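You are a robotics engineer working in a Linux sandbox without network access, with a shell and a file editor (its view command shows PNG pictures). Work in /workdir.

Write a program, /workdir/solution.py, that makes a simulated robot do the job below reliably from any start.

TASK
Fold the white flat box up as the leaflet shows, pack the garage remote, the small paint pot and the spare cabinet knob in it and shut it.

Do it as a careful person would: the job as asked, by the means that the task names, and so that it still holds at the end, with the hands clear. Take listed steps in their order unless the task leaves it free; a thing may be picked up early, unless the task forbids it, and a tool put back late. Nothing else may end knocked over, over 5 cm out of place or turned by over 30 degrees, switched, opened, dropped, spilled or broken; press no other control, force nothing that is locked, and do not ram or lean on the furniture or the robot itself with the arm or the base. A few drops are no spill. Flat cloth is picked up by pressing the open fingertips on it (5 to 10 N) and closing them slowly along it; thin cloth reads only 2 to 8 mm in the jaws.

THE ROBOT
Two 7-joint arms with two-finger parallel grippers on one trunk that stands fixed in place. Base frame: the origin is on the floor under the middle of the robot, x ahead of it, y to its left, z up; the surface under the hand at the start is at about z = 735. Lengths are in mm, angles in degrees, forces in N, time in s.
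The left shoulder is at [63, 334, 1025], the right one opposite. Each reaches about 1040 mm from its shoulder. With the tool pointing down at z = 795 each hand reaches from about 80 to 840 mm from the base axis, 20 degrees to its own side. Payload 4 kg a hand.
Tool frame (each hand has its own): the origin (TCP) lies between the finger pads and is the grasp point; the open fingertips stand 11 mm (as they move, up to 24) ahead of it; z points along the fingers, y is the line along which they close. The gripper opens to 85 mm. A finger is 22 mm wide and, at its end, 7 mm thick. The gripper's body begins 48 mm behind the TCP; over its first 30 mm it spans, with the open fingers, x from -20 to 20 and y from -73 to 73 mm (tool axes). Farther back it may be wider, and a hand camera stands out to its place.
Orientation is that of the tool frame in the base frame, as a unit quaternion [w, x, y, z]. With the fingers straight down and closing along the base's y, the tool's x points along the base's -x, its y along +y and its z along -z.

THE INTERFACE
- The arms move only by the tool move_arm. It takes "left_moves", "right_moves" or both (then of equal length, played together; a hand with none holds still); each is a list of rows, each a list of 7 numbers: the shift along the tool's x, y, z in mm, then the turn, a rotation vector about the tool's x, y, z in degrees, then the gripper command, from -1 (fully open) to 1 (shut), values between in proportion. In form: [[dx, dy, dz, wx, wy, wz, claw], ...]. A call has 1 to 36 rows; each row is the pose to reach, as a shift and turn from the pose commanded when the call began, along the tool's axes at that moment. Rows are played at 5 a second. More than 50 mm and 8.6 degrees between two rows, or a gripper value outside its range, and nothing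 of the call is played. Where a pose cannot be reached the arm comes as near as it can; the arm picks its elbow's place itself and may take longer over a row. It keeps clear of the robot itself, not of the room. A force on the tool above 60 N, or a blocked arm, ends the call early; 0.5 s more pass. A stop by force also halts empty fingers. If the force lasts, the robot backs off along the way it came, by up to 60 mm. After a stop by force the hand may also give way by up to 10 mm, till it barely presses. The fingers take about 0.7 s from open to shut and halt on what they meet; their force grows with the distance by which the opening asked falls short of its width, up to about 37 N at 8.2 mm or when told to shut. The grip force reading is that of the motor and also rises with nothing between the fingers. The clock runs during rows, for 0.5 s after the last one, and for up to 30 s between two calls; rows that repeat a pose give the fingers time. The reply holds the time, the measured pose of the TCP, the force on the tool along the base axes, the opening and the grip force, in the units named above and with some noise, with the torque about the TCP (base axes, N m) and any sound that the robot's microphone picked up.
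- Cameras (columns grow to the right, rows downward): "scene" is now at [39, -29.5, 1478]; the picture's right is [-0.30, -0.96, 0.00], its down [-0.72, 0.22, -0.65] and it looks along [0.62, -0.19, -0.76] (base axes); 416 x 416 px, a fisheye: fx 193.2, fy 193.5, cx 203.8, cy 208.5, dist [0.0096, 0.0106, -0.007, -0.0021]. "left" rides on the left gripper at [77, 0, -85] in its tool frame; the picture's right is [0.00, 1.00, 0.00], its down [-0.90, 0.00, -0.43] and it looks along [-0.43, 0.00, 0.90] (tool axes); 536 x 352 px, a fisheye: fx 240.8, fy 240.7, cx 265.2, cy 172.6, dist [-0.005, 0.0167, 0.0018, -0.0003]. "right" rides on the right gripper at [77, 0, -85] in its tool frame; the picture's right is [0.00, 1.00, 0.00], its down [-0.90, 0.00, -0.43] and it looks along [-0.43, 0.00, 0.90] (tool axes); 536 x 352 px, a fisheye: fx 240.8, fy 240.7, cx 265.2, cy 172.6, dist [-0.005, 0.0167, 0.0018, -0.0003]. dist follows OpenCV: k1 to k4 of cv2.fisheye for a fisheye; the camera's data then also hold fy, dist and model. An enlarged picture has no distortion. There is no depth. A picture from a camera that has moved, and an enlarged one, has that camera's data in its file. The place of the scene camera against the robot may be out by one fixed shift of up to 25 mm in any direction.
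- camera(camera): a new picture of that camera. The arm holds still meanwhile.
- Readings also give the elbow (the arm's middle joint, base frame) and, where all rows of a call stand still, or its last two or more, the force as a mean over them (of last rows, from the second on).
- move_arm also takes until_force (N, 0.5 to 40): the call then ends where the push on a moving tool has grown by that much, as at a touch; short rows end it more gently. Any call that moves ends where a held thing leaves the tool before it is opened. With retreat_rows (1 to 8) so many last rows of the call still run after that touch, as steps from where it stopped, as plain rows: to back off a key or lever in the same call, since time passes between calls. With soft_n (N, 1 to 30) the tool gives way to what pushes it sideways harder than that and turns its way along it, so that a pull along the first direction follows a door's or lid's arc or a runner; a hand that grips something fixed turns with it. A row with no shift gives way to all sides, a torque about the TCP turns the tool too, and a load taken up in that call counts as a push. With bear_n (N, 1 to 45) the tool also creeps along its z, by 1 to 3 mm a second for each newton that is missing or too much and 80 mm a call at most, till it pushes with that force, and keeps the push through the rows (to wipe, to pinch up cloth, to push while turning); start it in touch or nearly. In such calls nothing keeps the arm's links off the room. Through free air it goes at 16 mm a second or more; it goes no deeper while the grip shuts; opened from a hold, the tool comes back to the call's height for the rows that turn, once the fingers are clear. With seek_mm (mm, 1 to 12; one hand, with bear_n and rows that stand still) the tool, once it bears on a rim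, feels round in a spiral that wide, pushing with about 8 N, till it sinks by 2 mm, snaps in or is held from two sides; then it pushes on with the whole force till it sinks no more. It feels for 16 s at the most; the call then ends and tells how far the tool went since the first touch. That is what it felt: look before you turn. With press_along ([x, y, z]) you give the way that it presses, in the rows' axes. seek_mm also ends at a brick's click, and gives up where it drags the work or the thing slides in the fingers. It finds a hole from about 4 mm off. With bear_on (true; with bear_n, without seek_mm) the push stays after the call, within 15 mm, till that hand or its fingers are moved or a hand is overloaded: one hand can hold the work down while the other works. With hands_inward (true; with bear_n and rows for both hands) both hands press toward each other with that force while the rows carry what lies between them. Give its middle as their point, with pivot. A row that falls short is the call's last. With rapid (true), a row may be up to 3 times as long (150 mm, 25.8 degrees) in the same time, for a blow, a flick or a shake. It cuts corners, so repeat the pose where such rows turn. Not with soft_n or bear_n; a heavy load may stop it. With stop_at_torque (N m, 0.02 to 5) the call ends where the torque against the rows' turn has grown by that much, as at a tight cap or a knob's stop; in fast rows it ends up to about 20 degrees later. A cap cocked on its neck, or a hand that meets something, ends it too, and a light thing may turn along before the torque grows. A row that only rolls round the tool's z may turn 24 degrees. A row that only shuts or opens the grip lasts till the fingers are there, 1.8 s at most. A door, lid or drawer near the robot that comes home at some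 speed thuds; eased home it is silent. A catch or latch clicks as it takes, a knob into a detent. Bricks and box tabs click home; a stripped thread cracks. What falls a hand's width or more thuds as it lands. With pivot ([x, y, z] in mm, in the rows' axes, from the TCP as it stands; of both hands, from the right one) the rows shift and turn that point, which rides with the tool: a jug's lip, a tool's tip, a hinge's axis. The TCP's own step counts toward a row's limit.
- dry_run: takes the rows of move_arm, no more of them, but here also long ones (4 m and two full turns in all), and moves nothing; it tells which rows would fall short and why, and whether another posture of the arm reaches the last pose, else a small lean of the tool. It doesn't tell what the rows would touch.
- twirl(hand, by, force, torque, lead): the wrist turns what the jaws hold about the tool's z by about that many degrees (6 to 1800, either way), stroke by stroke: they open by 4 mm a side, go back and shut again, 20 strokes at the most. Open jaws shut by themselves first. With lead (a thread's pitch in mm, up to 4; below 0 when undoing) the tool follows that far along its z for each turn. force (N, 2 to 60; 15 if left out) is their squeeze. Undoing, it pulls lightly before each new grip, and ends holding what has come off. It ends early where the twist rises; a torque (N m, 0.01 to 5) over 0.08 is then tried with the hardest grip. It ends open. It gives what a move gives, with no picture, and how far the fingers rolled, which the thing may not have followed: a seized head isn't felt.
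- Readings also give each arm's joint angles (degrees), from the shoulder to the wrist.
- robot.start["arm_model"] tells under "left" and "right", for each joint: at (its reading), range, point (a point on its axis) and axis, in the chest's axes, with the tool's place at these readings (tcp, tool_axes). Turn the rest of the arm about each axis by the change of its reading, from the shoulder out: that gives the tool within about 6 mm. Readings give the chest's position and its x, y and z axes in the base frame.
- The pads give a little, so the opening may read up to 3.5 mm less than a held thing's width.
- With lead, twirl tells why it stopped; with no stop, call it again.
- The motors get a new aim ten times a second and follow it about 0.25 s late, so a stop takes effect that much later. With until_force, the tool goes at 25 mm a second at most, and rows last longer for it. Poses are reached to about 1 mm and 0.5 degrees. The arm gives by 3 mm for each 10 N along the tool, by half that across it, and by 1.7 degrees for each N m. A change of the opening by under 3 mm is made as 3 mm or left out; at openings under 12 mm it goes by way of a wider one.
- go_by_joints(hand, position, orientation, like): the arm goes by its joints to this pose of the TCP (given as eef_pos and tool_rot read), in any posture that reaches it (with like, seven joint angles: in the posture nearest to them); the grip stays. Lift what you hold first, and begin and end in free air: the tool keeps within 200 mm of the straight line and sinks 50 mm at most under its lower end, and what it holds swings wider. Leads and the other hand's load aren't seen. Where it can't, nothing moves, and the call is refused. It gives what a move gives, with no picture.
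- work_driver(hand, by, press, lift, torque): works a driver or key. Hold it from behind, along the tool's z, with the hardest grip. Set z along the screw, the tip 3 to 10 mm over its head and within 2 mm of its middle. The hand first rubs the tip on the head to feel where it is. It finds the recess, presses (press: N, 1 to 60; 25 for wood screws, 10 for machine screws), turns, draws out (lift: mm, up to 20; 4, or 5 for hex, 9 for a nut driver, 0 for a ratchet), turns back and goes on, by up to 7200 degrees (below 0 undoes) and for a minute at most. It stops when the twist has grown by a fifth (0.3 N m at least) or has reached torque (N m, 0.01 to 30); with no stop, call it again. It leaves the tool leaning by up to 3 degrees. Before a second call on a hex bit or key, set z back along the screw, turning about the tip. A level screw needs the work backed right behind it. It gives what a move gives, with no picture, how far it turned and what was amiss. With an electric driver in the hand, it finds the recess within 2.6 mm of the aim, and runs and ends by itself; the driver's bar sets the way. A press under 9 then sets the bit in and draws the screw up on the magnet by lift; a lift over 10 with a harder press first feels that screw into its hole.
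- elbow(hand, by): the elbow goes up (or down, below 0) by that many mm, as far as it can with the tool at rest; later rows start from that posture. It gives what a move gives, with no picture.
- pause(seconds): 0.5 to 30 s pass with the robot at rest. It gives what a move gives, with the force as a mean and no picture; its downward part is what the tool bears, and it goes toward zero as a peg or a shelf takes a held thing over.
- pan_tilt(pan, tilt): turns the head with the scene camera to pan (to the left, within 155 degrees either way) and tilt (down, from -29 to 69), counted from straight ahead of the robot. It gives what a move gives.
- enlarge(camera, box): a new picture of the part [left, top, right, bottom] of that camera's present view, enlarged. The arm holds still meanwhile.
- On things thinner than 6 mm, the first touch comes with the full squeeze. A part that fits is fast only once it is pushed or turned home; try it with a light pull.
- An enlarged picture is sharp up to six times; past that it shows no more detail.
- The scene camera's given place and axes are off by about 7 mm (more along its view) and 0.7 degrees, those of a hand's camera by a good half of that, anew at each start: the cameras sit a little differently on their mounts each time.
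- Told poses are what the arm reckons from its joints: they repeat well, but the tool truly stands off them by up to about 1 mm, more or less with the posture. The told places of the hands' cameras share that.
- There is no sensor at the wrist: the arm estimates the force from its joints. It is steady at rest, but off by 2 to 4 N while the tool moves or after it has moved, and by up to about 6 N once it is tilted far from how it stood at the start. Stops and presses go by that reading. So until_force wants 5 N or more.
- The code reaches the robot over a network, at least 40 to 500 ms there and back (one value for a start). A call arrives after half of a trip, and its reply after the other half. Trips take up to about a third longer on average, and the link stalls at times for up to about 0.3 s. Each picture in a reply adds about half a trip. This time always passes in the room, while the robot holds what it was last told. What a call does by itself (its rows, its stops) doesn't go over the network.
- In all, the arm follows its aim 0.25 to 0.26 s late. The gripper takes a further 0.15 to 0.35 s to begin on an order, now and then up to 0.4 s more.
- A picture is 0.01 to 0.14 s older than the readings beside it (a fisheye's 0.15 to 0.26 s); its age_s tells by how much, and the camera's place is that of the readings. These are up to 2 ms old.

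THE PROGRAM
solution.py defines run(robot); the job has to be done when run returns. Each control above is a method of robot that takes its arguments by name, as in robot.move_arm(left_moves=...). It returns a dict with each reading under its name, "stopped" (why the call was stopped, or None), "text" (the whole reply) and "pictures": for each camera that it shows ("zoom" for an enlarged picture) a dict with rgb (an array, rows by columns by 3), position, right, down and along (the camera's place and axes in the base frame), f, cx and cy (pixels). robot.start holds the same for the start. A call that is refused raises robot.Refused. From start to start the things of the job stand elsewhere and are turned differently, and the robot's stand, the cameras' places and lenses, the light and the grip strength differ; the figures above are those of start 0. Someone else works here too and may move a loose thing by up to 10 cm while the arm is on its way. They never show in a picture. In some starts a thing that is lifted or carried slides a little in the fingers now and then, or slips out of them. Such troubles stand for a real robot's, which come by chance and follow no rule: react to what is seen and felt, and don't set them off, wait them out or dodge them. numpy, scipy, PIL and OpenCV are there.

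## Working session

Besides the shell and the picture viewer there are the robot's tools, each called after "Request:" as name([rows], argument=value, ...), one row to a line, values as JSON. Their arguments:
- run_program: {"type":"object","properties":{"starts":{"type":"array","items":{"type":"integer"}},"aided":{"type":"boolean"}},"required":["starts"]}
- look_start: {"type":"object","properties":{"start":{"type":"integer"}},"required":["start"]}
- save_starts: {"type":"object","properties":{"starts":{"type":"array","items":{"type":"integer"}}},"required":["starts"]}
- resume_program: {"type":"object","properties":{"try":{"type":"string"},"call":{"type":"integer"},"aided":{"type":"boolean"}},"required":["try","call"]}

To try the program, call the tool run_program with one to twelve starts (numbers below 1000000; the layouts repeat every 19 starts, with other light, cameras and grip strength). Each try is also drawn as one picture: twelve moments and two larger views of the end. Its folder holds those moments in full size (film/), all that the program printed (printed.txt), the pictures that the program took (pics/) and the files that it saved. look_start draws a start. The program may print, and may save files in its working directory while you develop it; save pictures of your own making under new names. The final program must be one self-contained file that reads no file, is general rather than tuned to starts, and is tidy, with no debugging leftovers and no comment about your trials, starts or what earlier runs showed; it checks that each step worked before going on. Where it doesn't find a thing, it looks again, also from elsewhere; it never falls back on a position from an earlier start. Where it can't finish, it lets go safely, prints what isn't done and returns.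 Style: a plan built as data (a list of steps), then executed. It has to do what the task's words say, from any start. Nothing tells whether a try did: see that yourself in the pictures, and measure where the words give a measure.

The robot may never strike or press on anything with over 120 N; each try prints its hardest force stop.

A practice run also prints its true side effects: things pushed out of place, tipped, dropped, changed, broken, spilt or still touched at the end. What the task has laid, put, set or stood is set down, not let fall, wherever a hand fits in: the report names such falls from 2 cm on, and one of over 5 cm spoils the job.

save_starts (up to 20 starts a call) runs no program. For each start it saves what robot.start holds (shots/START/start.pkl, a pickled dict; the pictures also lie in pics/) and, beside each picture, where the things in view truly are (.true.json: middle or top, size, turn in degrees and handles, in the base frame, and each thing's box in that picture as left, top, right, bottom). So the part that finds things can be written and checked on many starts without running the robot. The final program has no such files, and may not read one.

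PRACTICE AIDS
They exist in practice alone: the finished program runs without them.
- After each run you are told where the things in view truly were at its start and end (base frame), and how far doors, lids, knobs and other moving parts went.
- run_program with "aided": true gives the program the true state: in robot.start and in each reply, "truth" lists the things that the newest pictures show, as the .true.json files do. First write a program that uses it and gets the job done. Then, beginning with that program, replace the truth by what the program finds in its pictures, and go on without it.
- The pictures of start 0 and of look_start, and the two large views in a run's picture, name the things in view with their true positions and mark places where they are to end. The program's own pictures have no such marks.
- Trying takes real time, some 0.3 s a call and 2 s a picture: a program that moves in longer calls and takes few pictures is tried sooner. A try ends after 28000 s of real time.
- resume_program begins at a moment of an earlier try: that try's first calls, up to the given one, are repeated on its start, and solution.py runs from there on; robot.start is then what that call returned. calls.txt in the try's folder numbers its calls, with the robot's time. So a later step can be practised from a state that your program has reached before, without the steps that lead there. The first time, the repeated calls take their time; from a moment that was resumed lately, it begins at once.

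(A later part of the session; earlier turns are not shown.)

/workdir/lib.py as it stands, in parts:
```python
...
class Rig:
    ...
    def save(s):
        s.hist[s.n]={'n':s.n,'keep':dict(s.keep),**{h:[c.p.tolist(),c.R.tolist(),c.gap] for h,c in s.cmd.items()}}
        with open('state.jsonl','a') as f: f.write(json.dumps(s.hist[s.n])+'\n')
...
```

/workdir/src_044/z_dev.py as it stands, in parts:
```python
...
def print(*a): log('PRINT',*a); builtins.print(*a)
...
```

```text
truly, parts that move: white flat box right back ear turns from 90 (shut) to 0 (open) degrees: 0 at the start, -18.4 to 156.9 on the way, 89.5 at the end; white flat box right lid wing turns from 90 (shut) to 0 (open) degrees: 0 at the start, 0 to 153.2 on the way, 91.1 at the end; white flat box back wall turns from 90 (shut) to 0 (open) degrees: -0 at the start, -1.1 to 90.6 on the way, 87.7 at the end; white flat box right side turns from 90 (shut) to 0 (open) degrees: 0 at the start, 0 to 142.7 on the way, 89.7 at the end; white flat box inner wall turns from 90 (shut) to 0 (open) degrees: -0 at the start, -0 to 109.5 on the way, 88.8 at the end; white flat box lid turns from 90 (shut) to 0 (open) degrees: 0 at the start, -0.1 to 94.4 on the way, 94.4 at the end; white flat box wall top turns from 90 (shut) to 0 (open) degrees: -0 at the start, -0.1 to 98.5 on the way, 90.4 at the end; white flat box left front ear turns from 90 (shut) to 0 (open) degrees: -0 at the start, -17.9 to 157.2 on the way, 89.6 at the end
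pack the spare cabinet knob: the spare cabinet knob is not in the fingers
The box is folded, packed and shut.

start 45: the program ran to its end; ended at 1212 s after 450 calls; force stops 0; side effects: none; picture: runs/045_start45/film.png
truly, at the start (base frame, mm): white flat box middle [441.0, 190.0, 736.0], turned -148.0 degrees; garage remote middle [533.0, 434.0, 743.0], turned -67.0 degrees; white flat box inside top [442.0, 189.0, 738.0], turned -148.0 degrees; small paint pot middle [634.0, -267.0, 748.0], turned 169.0 degrees; spare cabinet knob middle [621.0, 348.0, 747.0], turned -132.0 degrees; white flat box right back ear middle [407.0, 31.0, 736.0], turned to 0.0 degrees (shut 90.0, open 0.0); white flat box left front ear middle [475.0, 350.0, 736.0], turned to -0.0 degrees (shut 90.0, open 0.0); white flat box right lid wing middle [477.0, -63.0, 736.0], turned to 0.0 degrees (shut 90.0, open 0.0); white flat box right side middle [345.0, 131.0, 736.0], turned to 0.0 degrees (shut 90.0, open 0.0); white flat box back wall middle [503.0, 90.0, 736.0], turned to -0.0 degrees (shut 90.0, open 0.0); white flat box lid middle [563.0, -6.0, 736.0], turned to 0.0 degrees (shut 90.0, open 0.0); white flat box inner wall middle [347.0, 341.0, 736.0], turned to -0.0 degrees (shut 90.0, open 0.0); white flat box wall top middle [363.0, 316.0, 736.0], turned to -0.0 degrees (shut 90.0, open 0.0); white flat box left side middle [537.0, 250.0, 736.0], turned to 0.0 degrees (shut 90.0, open 0.0); white flat box front wall middle [378.0, 291.0, 736.0], turned to -0.0 degrees (shut 90.0, open 0.0); white flat box right front ear middle [283.0, 231.0, 736.0], turned to -0.0 degrees (shut 90.0, open 0.0)
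truly, at the end (base frame, mm): white flat box middle [447.0, 67.0, 736.0], turned 178.0 degrees; garage remote middle [416.0, 45.0, 746.0], turned -92.0 degrees; white flat box inside top [447.0, 66.0, 738.0], turned 178.0 degrees; small paint pot middle [492.0, 58.0, 751.0], turned 152.0 degrees; spare cabinet knob middle [420.0, 109.0, 751.0], turned 178.0 degrees; white flat box wall top middle [450.0, 156.0, 790.0], turned to 90.1 degrees (shut 90.0, open 0.0); white flat box front wall middle [451.0, 159.0, 763.0], turned to 89.5 degrees (shut 90.0, open 0.0); white flat box inner wall middle [450.0, 152.0, 763.0], turned to 89.1 degrees (shut 90.0, open 0.0)
truly, parts that move: white flat box right back ear turns from 90 (shut) to 0 (open) degrees: 0 at the start, -17.2 to 156.7 on the way, 89.6 at the end; white flat box left front ear turns from 90 (shut) to 0 (open) degrees: -0 at the start, -17.4 to 156.9 on the way, 89.6 at the end; white flat box right lid wing turns from 90 (shut) to 0 (open) degrees: 0 at the start, 0 to 153.3 on the way, 91.5 at the end; white flat box right side turns from 90 (shut) to 0 (open) degrees: 0 at the start, 0 to 142.3 on the way, 89.6 at the end; white flat box back wall turns from 90 (shut) to 0 (open) degrees: -0 at the start, -0.6 to 90.6 on the way, 87.7 at the end; white flat box lid turns from 90 (shut) to 0 (open) degrees: 0 at the start, -0.1 to 94.3 on the way, 94.3 at the end; white flat box inner wall turns from 90 (shut) to 0 (open) degrees: -0 at the start, -0 to 107.2 on the way, 89.1 at the end; white flat box wall top turns from 90 (shut) to 0 (open) degrees: -0 at the start, -0.2 to 98.1 on the way, 90.1 at the end
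The box is folded, packed and shut.

start 46: the program ran to its end; ended at 1145 s after 425 calls; force stops 0; side effects: none; picture: runs/045_start46/film.png
truly, at the start (base frame, mm): white flat box middle [453.0, 175.0, 736.0], turned -178.0 degrees; garage remote middle [496.0, 519.0, 743.0], turned -176.0 degrees; white flat box inside top [453.0, 173.0, 738.0], turned -178.0 degrees; small paint pot middle [572.0, -372.0, 748.0], turned 128.0 degrees; spare cabinet knob middle [592.0, 506.0, 747.0], turned -6.0 degrees; white flat box right lid wing middle [358.0, -63.0, 736.0], turned to 0.0 degrees (shut 90.0, open 0.0); white flat box right back ear middle [344.0, 54.0, 736.0], turned to 0.0 degrees (shut 90.0, open 0.0); white flat box lid middle [461.0, -56.0, 736.0], turned to 0.0 degrees (shut 90.0, open 0.0); white flat box back wall middle [457.0, 57.0, 736.0], turned to -0.0 degrees (shut 90.0, open 0.0); white flat box lid flap middle [464.0, -164.0, 736.0], turned to 0.0 degrees (shut 90.0, open 0.0); white flat box inner wall middle [447.0, 353.0, 736.0], turned to -0.0 degrees (shut 90.0, open 0.0); white flat box left lid wing middle [564.0, -56.0, 736.0], turned to 0.0 degrees (shut 90.0, open 0.0); white flat box right side middle [340.0, 171.0, 736.0], turned to 0.0 degrees (shut 90.0, open 0.0); white flat box wall top middle [448.0, 323.0, 736.0], turned to -0.0 degrees (shut 90.0, open 0.0); white flat box left back ear middle [570.0, 61.0, 736.0], turned to 0.0 degrees (shut 90.0, open 0.0); white flat box front wall middle [449.0, 293.0, 736.0], turned to -0.0 degrees (shut 90.0, open 0.0)
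truly, at the end (base frame, mm): white flat box middle [442.0, 74.0, 736.0], turned -179.0 degrees; garage remote middle [413.0, 50.0, 746.0], turned 91.0 degrees; white flat box inside top [442.0, 72.0, 738.0], turned -179.0 degrees; small paint pot middle [486.0, 67.0, 751.0], turned 130.0 degrees; spare cabinet knob middle [412.0, 111.0, 751.0], turned -89.0 degrees; white flat box wall top middle [440.0, 162.0, 790.0], turned to 89.7 degrees (shut 90.0, open 0.0); white flat box front wall middle [440.0, 165.0, 763.0], turned to 89.5 degrees (shut 90.0, open 0.0); white flat box inner wall middle [441.0, 158.0, 763.0], turned to 89.5 degrees (shut 90.0, open 0.0); white flat box lid flap middle [441.0, 154.0, 761.0], turned to 85.6 degrees (shut 90.0, open 0.0)
truly, parts that move: white flat box right lid wing turns from 90 (shut) to 0 (open) degrees: 0 at the start, 0 to 153.7 on the way, 91.9 at the end; white flat box right back ear turns from 90 (shut) to 0 (open) degrees: 0 at the start, -19.6 to 157.2 on the way, 90 at the end; white flat box lid turns from 90 (shut) to 0 (open) degrees: 0 at the start, 0 to 94.2 on the way, 94.2 at the end; white flat box back wall turns from 90 (shut) to 0 (open) degrees: -0 at the start, -0.7 to 90.6 on the way, 87.8 at the end; white flat box lid flap turns from 90 (shut) to 0 (open) degrees: 0 at the start, 0 to 124.9 on the way, 85.6 at the end; white flat box inner wall turns from 90 (shut) to 0 (open) degrees: -0 at the start, -0 to 107.5 on the way, 89.5 at the end; white flat box left lid wing turns from 90 (shut) to 0 (open) degrees: 0 at the start, 0 to 154.3 on the way, 92.1 at the end; white flat box right side turns from 90 (shut) to 0 (open) degrees: 0 at the start, 0 to 143.2 on the way, 89.6 at the end
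The box is folded, packed and shut.

start 47: the program ran to its end; ended at 1169 s after 433 calls; force stops 0; side effects: none; picture: runs/045_start47/film.png
truly, at the start (base frame, mm): white flat box middle [468.0, 171.0, 736.0], turned 179.0 degrees; garage remote middle [356.0, 446.0, 743.0], turned -102.0 degrees; white flat box inside top [468.0, 169.0, 738.0], turned 179.0 degrees; small paint pot middle [720.0, -228.0, 748.0], turned -48.0 degrees; spare cabinet knob middle [533.0, 563.0, 747.0], turned 33.0 degrees; white flat box right back ear middle [353.0, 56.0, 736.0], turned to 0.0 degrees (shut 90.0, open 0.0); white flat box right lid wing middle [360.0, -62.0, 736.0], turned to 0.0 degrees (shut 90.0, open 0.0); white flat box back wall middle [466.0, 53.0, 736.0], turned to -0.0 degrees (shut 90.0, open 0.0); white flat box lid middle [463.0, -60.0, 736.0], turned to 0.0 degrees (shut 90.0, open 0.0); white flat box right side middle [355.0, 173.0, 736.0], turned to 0.0 degrees (shut 90.0, open 0.0); white flat box lid flap middle [461.0, -169.0, 736.0], turned to 0.0 degrees (shut 90.0, open 0.0); white flat box inner wall middle [472.0, 348.0, 736.0], turned to -0.0 degrees (shut 90.0, open 0.0); white flat box left lid wing middle [566.0, -66.0, 736.0], turned to 0.0 degrees (shut 90.0, open 0.0); white flat box left back ear middle [579.0, 51.0, 736.0], turned to 0.0 degrees (shut 90.0, open 0.0); white flat box wall top middle [471.0, 319.0, 736.0], turned to -0.0 degrees (shut 90.0, open 0.0); white flat box left side middle [581.0, 168.0, 736.0], turned to 0.0 degrees (shut 90.0, open 0.0)
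truly, at the end (base frame, mm): white flat box middle [430.0, 69.0, 736.0], turned -179.0 degrees; garage remote middle [402.0, 46.0, 746.0], turned -89.0 degrees; white flat box inside top [430.0, 67.0, 738.0], turned -179.0 degrees; small paint pot middle [475.0, 62.0, 751.0], turned -48.0 degrees; spare cabinet knob middle [403.0, 110.0, 751.0], turned 91.0 degrees; white flat box wall top middle [428.0, 157.0, 790.0], turned to 89.9 degrees (shut 90.0, open 0.0); white flat box front wall middle [428.0, 160.0, 763.0], turned to 89.5 degrees (shut 90.0, open 0.0); white flat box inner wall middle [428.0, 153.0, 763.0], turned to 89.4 degrees (shut 90.0, open 0.0); white flat box lid flap middle [429.0, 149.0, 761.0], turned to 85.5 degrees (shut 90.0, open 0.0)
truly, parts that move: white flat box right back ear turns from 90 (shut) to 0 (open) degrees: 0 at the start, -18.3 to 156.9 on the way, 89.5 at the end; white flat box right lid wing turns from 90 (shut) to 0 (open) degrees: 0 at the start, 0 to 153.2 on the way, 91.4 at the end; white flat box back wall turns from 90 (shut) to 0 (open) degrees: -0 at the start, -0.8 to 90.6 on the way, 87.7 at the end; white flat box lid turns from 90 (shut) to 0 (open) degrees: 0 at the start, 0 to 94.3 on the way, 94.3 at the end; white flat box right side turns from 90 (shut) to 0 (open) degrees: 0 at the start, 0 to 142.7 on the way, 89.6 at the end; white flat box lid flap turns from 90 (shut) to 0 (open) degrees: 0 at the start, 0 to 124.6 on the way, 85.5 at the end; white flat box inner wall turns from 90 (shut) to 0 (open) degrees: -0 at the start, -0 to 107.2 on the way, 89.4 at the end; white flat box left lid wing turns from 90 (shut) to 0 (open) degrees: 0 at the start, 0 to 154.2 on the way, 91.6 at the end
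The box is folded, packed and shut.

start 48: the program ran to its end; ended at 1377 s after 523 calls; force stops 0; side effects: none; picture: runs/045_start48/film.png
truly, at the start (base frame, mm): white flat box middle [437.0, 45.0, 736.0], turned 170.0 degrees; garage remote middle [383.0, 394.0, 743.0], turned 15.0 degrees; white flat box inside top [437.0, 43.0, 738.0], turned 170.0 degrees; small paint pot middle [572.0, -260.0, 748.0], turned 11.0 degrees; spare cabinet knob middle [286.0, 189.0, 747.0], turned -82.0 degrees; white flat box left back ear middle [528.0, -91.0, 736.0], turned to 0.0 degrees (shut 90.0, open 0.0); white flat box inner wall middle [468.0, 219.0, 736.0], turned to -0.0 degrees (shut 90.0, open 0.0); white flat box wall top middle [463.0, 191.0, 736.0], turned to -0.0 degrees (shut 90.0, open 0.0); leaflet middle [724.0, 6.0, 868.0], turned -95.0 degrees; white flat box left lid wing middle [497.0, -205.0, 736.0], turned to 0.0 degrees (shut 90.0, open 0.0); white flat box front wall middle [458.0, 161.0, 736.0], turned to -0.0 degrees (shut 90.0, open 0.0); white flat box back wall middle [416.0, -72.0, 736.0], turned to -0.0 degrees (shut 90.0, open 0.0); white flat box left side middle [548.0, 25.0, 736.0], turned to 0.0 degrees (shut 90.0, open 0.0); white flat box lid middle [396.0, -183.0, 736.0], turned to 0.0 degrees (shut 90.0, open 0.0); white flat box right front ear middle [346.0, 180.0, 736.0], turned to -0.0 degrees (shut 90.0, open 0.0); white flat box left front ear middle [569.0, 140.0, 736.0], turned to -0.0 degrees (shut 90.0, open 0.0)
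truly, at the end (base frame, mm): white flat box middle [399.0, 68.0, 736.0], turned -178.0 degrees; garage remote middle [370.0, 44.0, 746.0], turned 92.0 degrees; white flat box inside top [399.0, 66.0, 738.0], turned -178.0 degrees; small paint pot middle [444.0, 63.0, 751.0], turned 14.0 degrees; spare cabinet knob middle [369.0, 110.0, 751.0], turned 2.0 degrees; white flat box wall top middle [396.0, 156.0, 790.0], turned to 89.2 degrees (shut 90.0, open 0.0); white flat box front wall middle [396.0, 160.0, 763.0], turned to 89.5 degrees (shut 90.0, open 0.0); white flat box inner wall middle [396.0, 153.0, 763.0], turned to 90.0 degrees (shut 90.0, open 0.0)
truly, parts that move: white flat box left back ear turns from 90 (shut) to 0 (open) degrees: 0 at the start, -18.1 to 156.8 on the way, 90.7 at the end; white flat box inner wall turns from 90 (shut) to 0 (open) degrees: -0 at the start, -0 to 107.2 on the way, 90 at the end; white flat box wall top turns from 90 (shut) to 0 (open) degrees: -0 at the start, -0.2 to 98.7 on the way, 89.2 at the end; white flat box left lid wing turns from 90 (shut) to 0 (open) degrees: 0 at the start, 0 to 153.8 on the way, 92.1 at the end; white flat box front wall turns from 90 (shut) to 0 (open) degrees: -0 at the start, -1.2 to 90.7 on the way, 89.5 at the end; white flat box back wall turns from 90 (shut) to 0 (open) degrees: -0 at the start, -1.2 to 90.6 on the way, 87.8 at the end; white flat box left side turns from 90 (shut) to 0 (open) degrees: 0 at the start, 0 to 142.6 on the way, 89.7 at the end; white flat box lid turns from 90 (shut) to 0 (open) degrees: 0 at the start, 0 to 94.3 on the way, 94.3 at the end
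The box is folded, packed and shut.

start 49: the program ran to its end; ended at 1335 s after 486 calls; force stops 0; side effects: none; picture: runs/045_start49/film.png
truly, at the start (base frame, mm): white flat box middle [382.0, 68.0, 736.0], turned -175.0 degrees; garage remote middle [650.0, 413.0, 743.0], turned -136.0 degrees; white flat box inside top [382.0, 67.0, 738.0], turned -175.0 degrees; small paint pot middle [492.0, -424.0, 748.0], turned -170.0 degrees; spare cabinet knob middle [532.0, 368.0, 747.0], turned -172.0 degrees; white flat box left front ear middle [484.0, 196.0, 736.0], turned to -0.0 degrees (shut 90.0, open 0.0); white flat box lid middle [402.0, -162.0, 736.0], turned to 0.0 degrees (shut 90.0, open 0.0); white flat box inner wall middle [366.0, 245.0, 736.0], turned to -0.0 degrees (shut 90.0, open 0.0); white flat box left lid wing middle [505.0, -156.0, 736.0], turned to 0.0 degrees (shut 90.0, open 0.0); white flat box wall top middle [368.0, 216.0, 736.0], turned to -0.0 degrees (shut 90.0, open 0.0); white flat box back wall middle [392.0, -49.0, 736.0], turned to -0.0 degrees (shut 90.0, open 0.0); white flat box left back ear middle [505.0, -39.0, 736.0], turned to 0.0 degrees (shut 90.0, open 0.0); white flat box front wall middle [371.0, 186.0, 736.0], turned to -0.0 degrees (shut 90.0, open 0.0); white flat box right lid wing middle [300.0, -175.0, 736.0], turned to 0.0 degrees (shut 90.0, open 0.0); white flat box lid flap middle [412.0, -270.0, 736.0], turned to 0.0 degrees (shut 90.0, open 0.0); white flat box left side middle [494.0, 79.0, 736.0], turned to 0.0 degrees (shut 90.0, open 0.0)
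truly, at the end (base frame, mm): white flat box middle [370.0, 67.0, 736.0], turned -178.0 degrees; garage remote middle [338.0, 44.0, 746.0], turned 93.0 degrees; white flat box inside top [370.0, 66.0, 738.0], turned -178.0 degrees; small paint pot middle [414.0, 63.0, 751.0], turned -168.0 degrees; spare cabinet knob middle [340.0, 107.0, 751.0], turned 93.0 degrees; white flat box wall top middle [367.0, 156.0, 790.0], turned to 89.5 degrees (shut 90.0, open 0.0); white flat box front wall middle [366.0, 159.0, 763.0], turned to 89.5 degrees (shut 90.0, open 0.0); white flat box inner wall middle [367.0, 152.0, 763.0], turned to 89.7 degrees (shut 90.0, open 0.0)
truly, parts that move: white flat box left front ear turns from 90 (shut) to 0 (open) degrees: -0 at the start, -19.1 to 157.9 on the way, 89.6 at the end; white flat box lid turns from 90 (shut) to 0 (open) degrees: 0 at the start, 0 to 94.4 on the way, 94.4 at the end; white flat box inner wall turns from 90 (shut) to 0 (open) degrees: -0 at the start, -0 to 108.7 on the way, 89.7 at the end; white flat box left lid wing turns from 90 (shut) to 0 (open) degrees: 0 at the start, 0 to 155.6 on the way, 91.9 at the end; white flat box wall top turns from 90 (shut) to 0 (open) degrees: -0 at the start, -0.2 to 98.6 on the way, 89.5 at the end; white flat box back wall turns from 90 (shut) to 0 (open) degrees: -0 at the start, -1.1 to 90.6 on the way, 87.8 at the end; white flat box left back ear turns from 90 (shut) to 0 (open) degrees: 0 at the start, -19 to 156.6 on the way, 89.6 at the end; white flat box front wall turns from 90 (shut) to 0 (open) degrees: -0 at the start, -0.6 to 90.7 on the way, 89.5 at the end
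The box is folded, packed and shut.
```

```bash
cd /workdir; md5sum solution.py final_A.py; ls runs/045_start38 runs/045_start38/film; ls runs/045_start38/pics | tail -8; ls runs/045_start38/pics | wc -l; tail -5 runs/045_start38/calls.txt | cut -c1-200
```

```text
e0c2b87b33dc3e30f6826c7d63d0aa55  solution.py
e0c2b87b33dc3e30f6826c7d63d0aa55  final_A.py
runs/045_start38:
calls.txt
film
film.png
pics
printed.txt
solution.py

runs/045_start38/film:
00_0s.png
01_36s.png
02_73s.png
03_109s.png
04_155s.png
05_273s.png
06_480s.png
07_679s.png
08_896s.png
09_1051s.png
10_1229s.png
11_1397s.png
506_zoom.json
506_zoom.png
507_zoom.json
507_zoom.png
538_zoom.json
538_zoom.png
539_zoom.json
539_zoom.png
192
479 1376.2 s move_arm
480 1380.1 s move_arm
481 1396.0 s pause
482 1396.4 s enlarge
483 1396.9 s enlarge
```

```bash
cd /workdir; cat > ends.py <<'E'
import glob,sys,os,re
from PIL import Image,ImageDraw
ds=sorted(glob.glob(f'runs/{sys.argv[1]}_*'),key=lambda d:int(d.split('start')[1]))
S=300; W=6; M=Image.new('RGB',(S*W,S*2*((len(ds)+W-1)//W)))
for k,d in enumerate(ds):
    z=sorted(glob.glob(d+'/pics/*_zoom.png'),key=lambda f:int(os.path.basename(f).split('_')[0]))
    for r,f in enumerate((z[-4],z[-2])):
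        im=Image.open(f).convert('RGB').resize((S,S)); ImageDraw.Draw(im).text((4,4),d.split('_')[1],fill=(255,255,0)); M.paste(im,(S*(k%W),S*(2*(k//W)+r)))
M.save('v/a.png')
E
python3 ends.py 045
```

```text
(no output)
```

View /workdir/v/a.png

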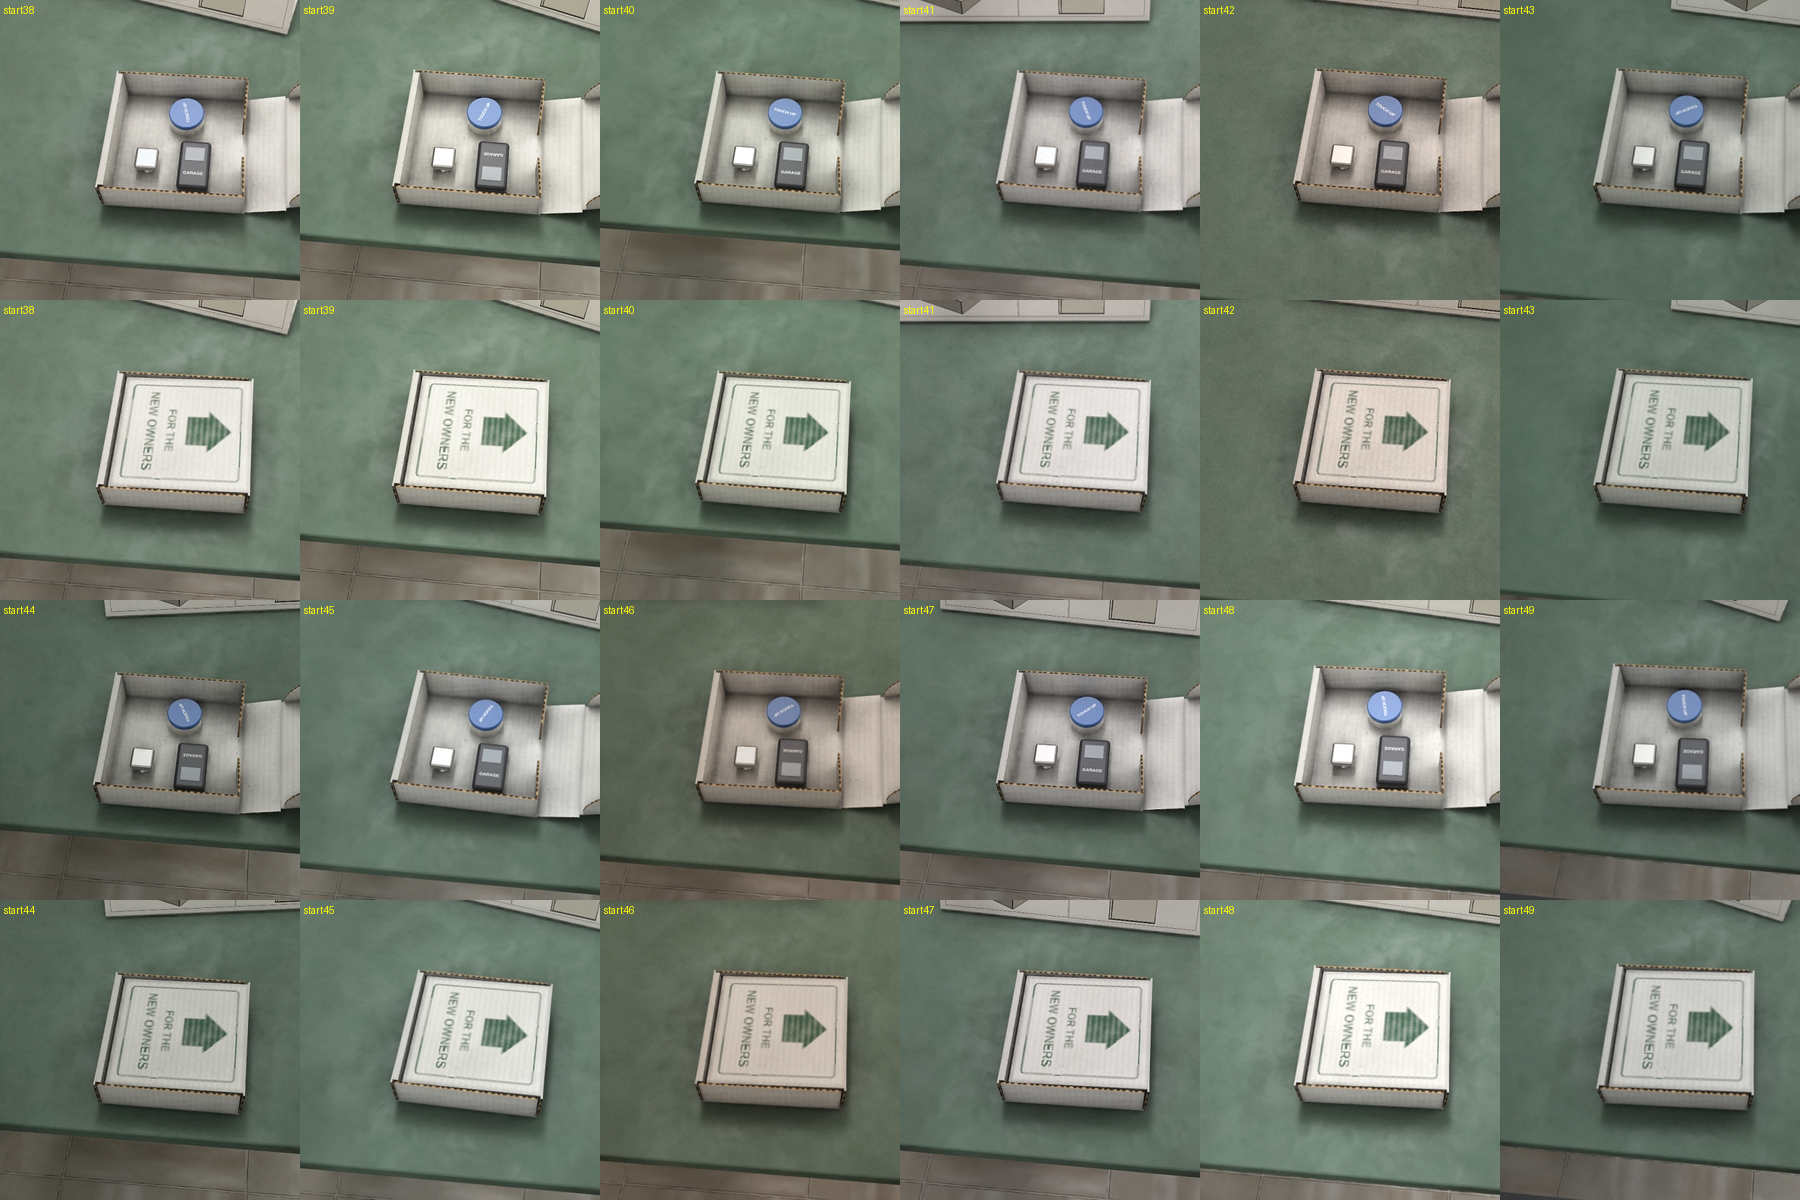

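```bash
cd /workdir; cat > seq.py <<'E'
import sys
for d in sys.argv[1:]:
    L=[l.split() for l in open(f'runs/{d}/calls.txt') if l[0].isdigit()]
    s=''.join({'move_arm':'m','pause':'p','camera':'C','enlarge':'z'}.get(l[3],'?') for l in L)
    import re
    print(d,[(m.start()+1,len(m.group(1))) for m in re.finditer(r'C(m+)',s)][6:])
E
python3 seq.py 045_start38 045_start42 045_start44 045_start40; for s in 38 42 44; do ls runs/045_start$s/pics | grep -E "(left|right).png" | tr '\n' ' '; echo; done
```

```text
045_start38 [(45, 11), (383, 12), (403, 9), (420, 12), (440, 12)]
045_start42 [(45, 11), (64, 11), (81, 11), (397, 12), (417, 12), (437, 12)]
045_start44 [(350, 12), (370, 12), (390, 7), (405, 12)]
045_start40 [(379, 12), (399, 12), (419, 12)]
000_left.png 000_right.png 018_left.png 022_left.png 027_left.png 033_right.png 037_right.png 042_right.png 057_right.png 434_left.png 454_right.png 472_right.png 493_left.png 
000_left.png 000_right.png 018_left.png 022_left.png 027_left.png 032_right.png 036_right.png 041_right.png 056_left.png 079_left.png 101_left.png 448_left.png 469_right.png 490_left.png 
000_left.png 000_right.png 018_left.png 021_left.png 026_left.png 031_right.png 035_right.png 040_right.png 395_left.png 416_right.png 436_left.png 452_left.png 
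```

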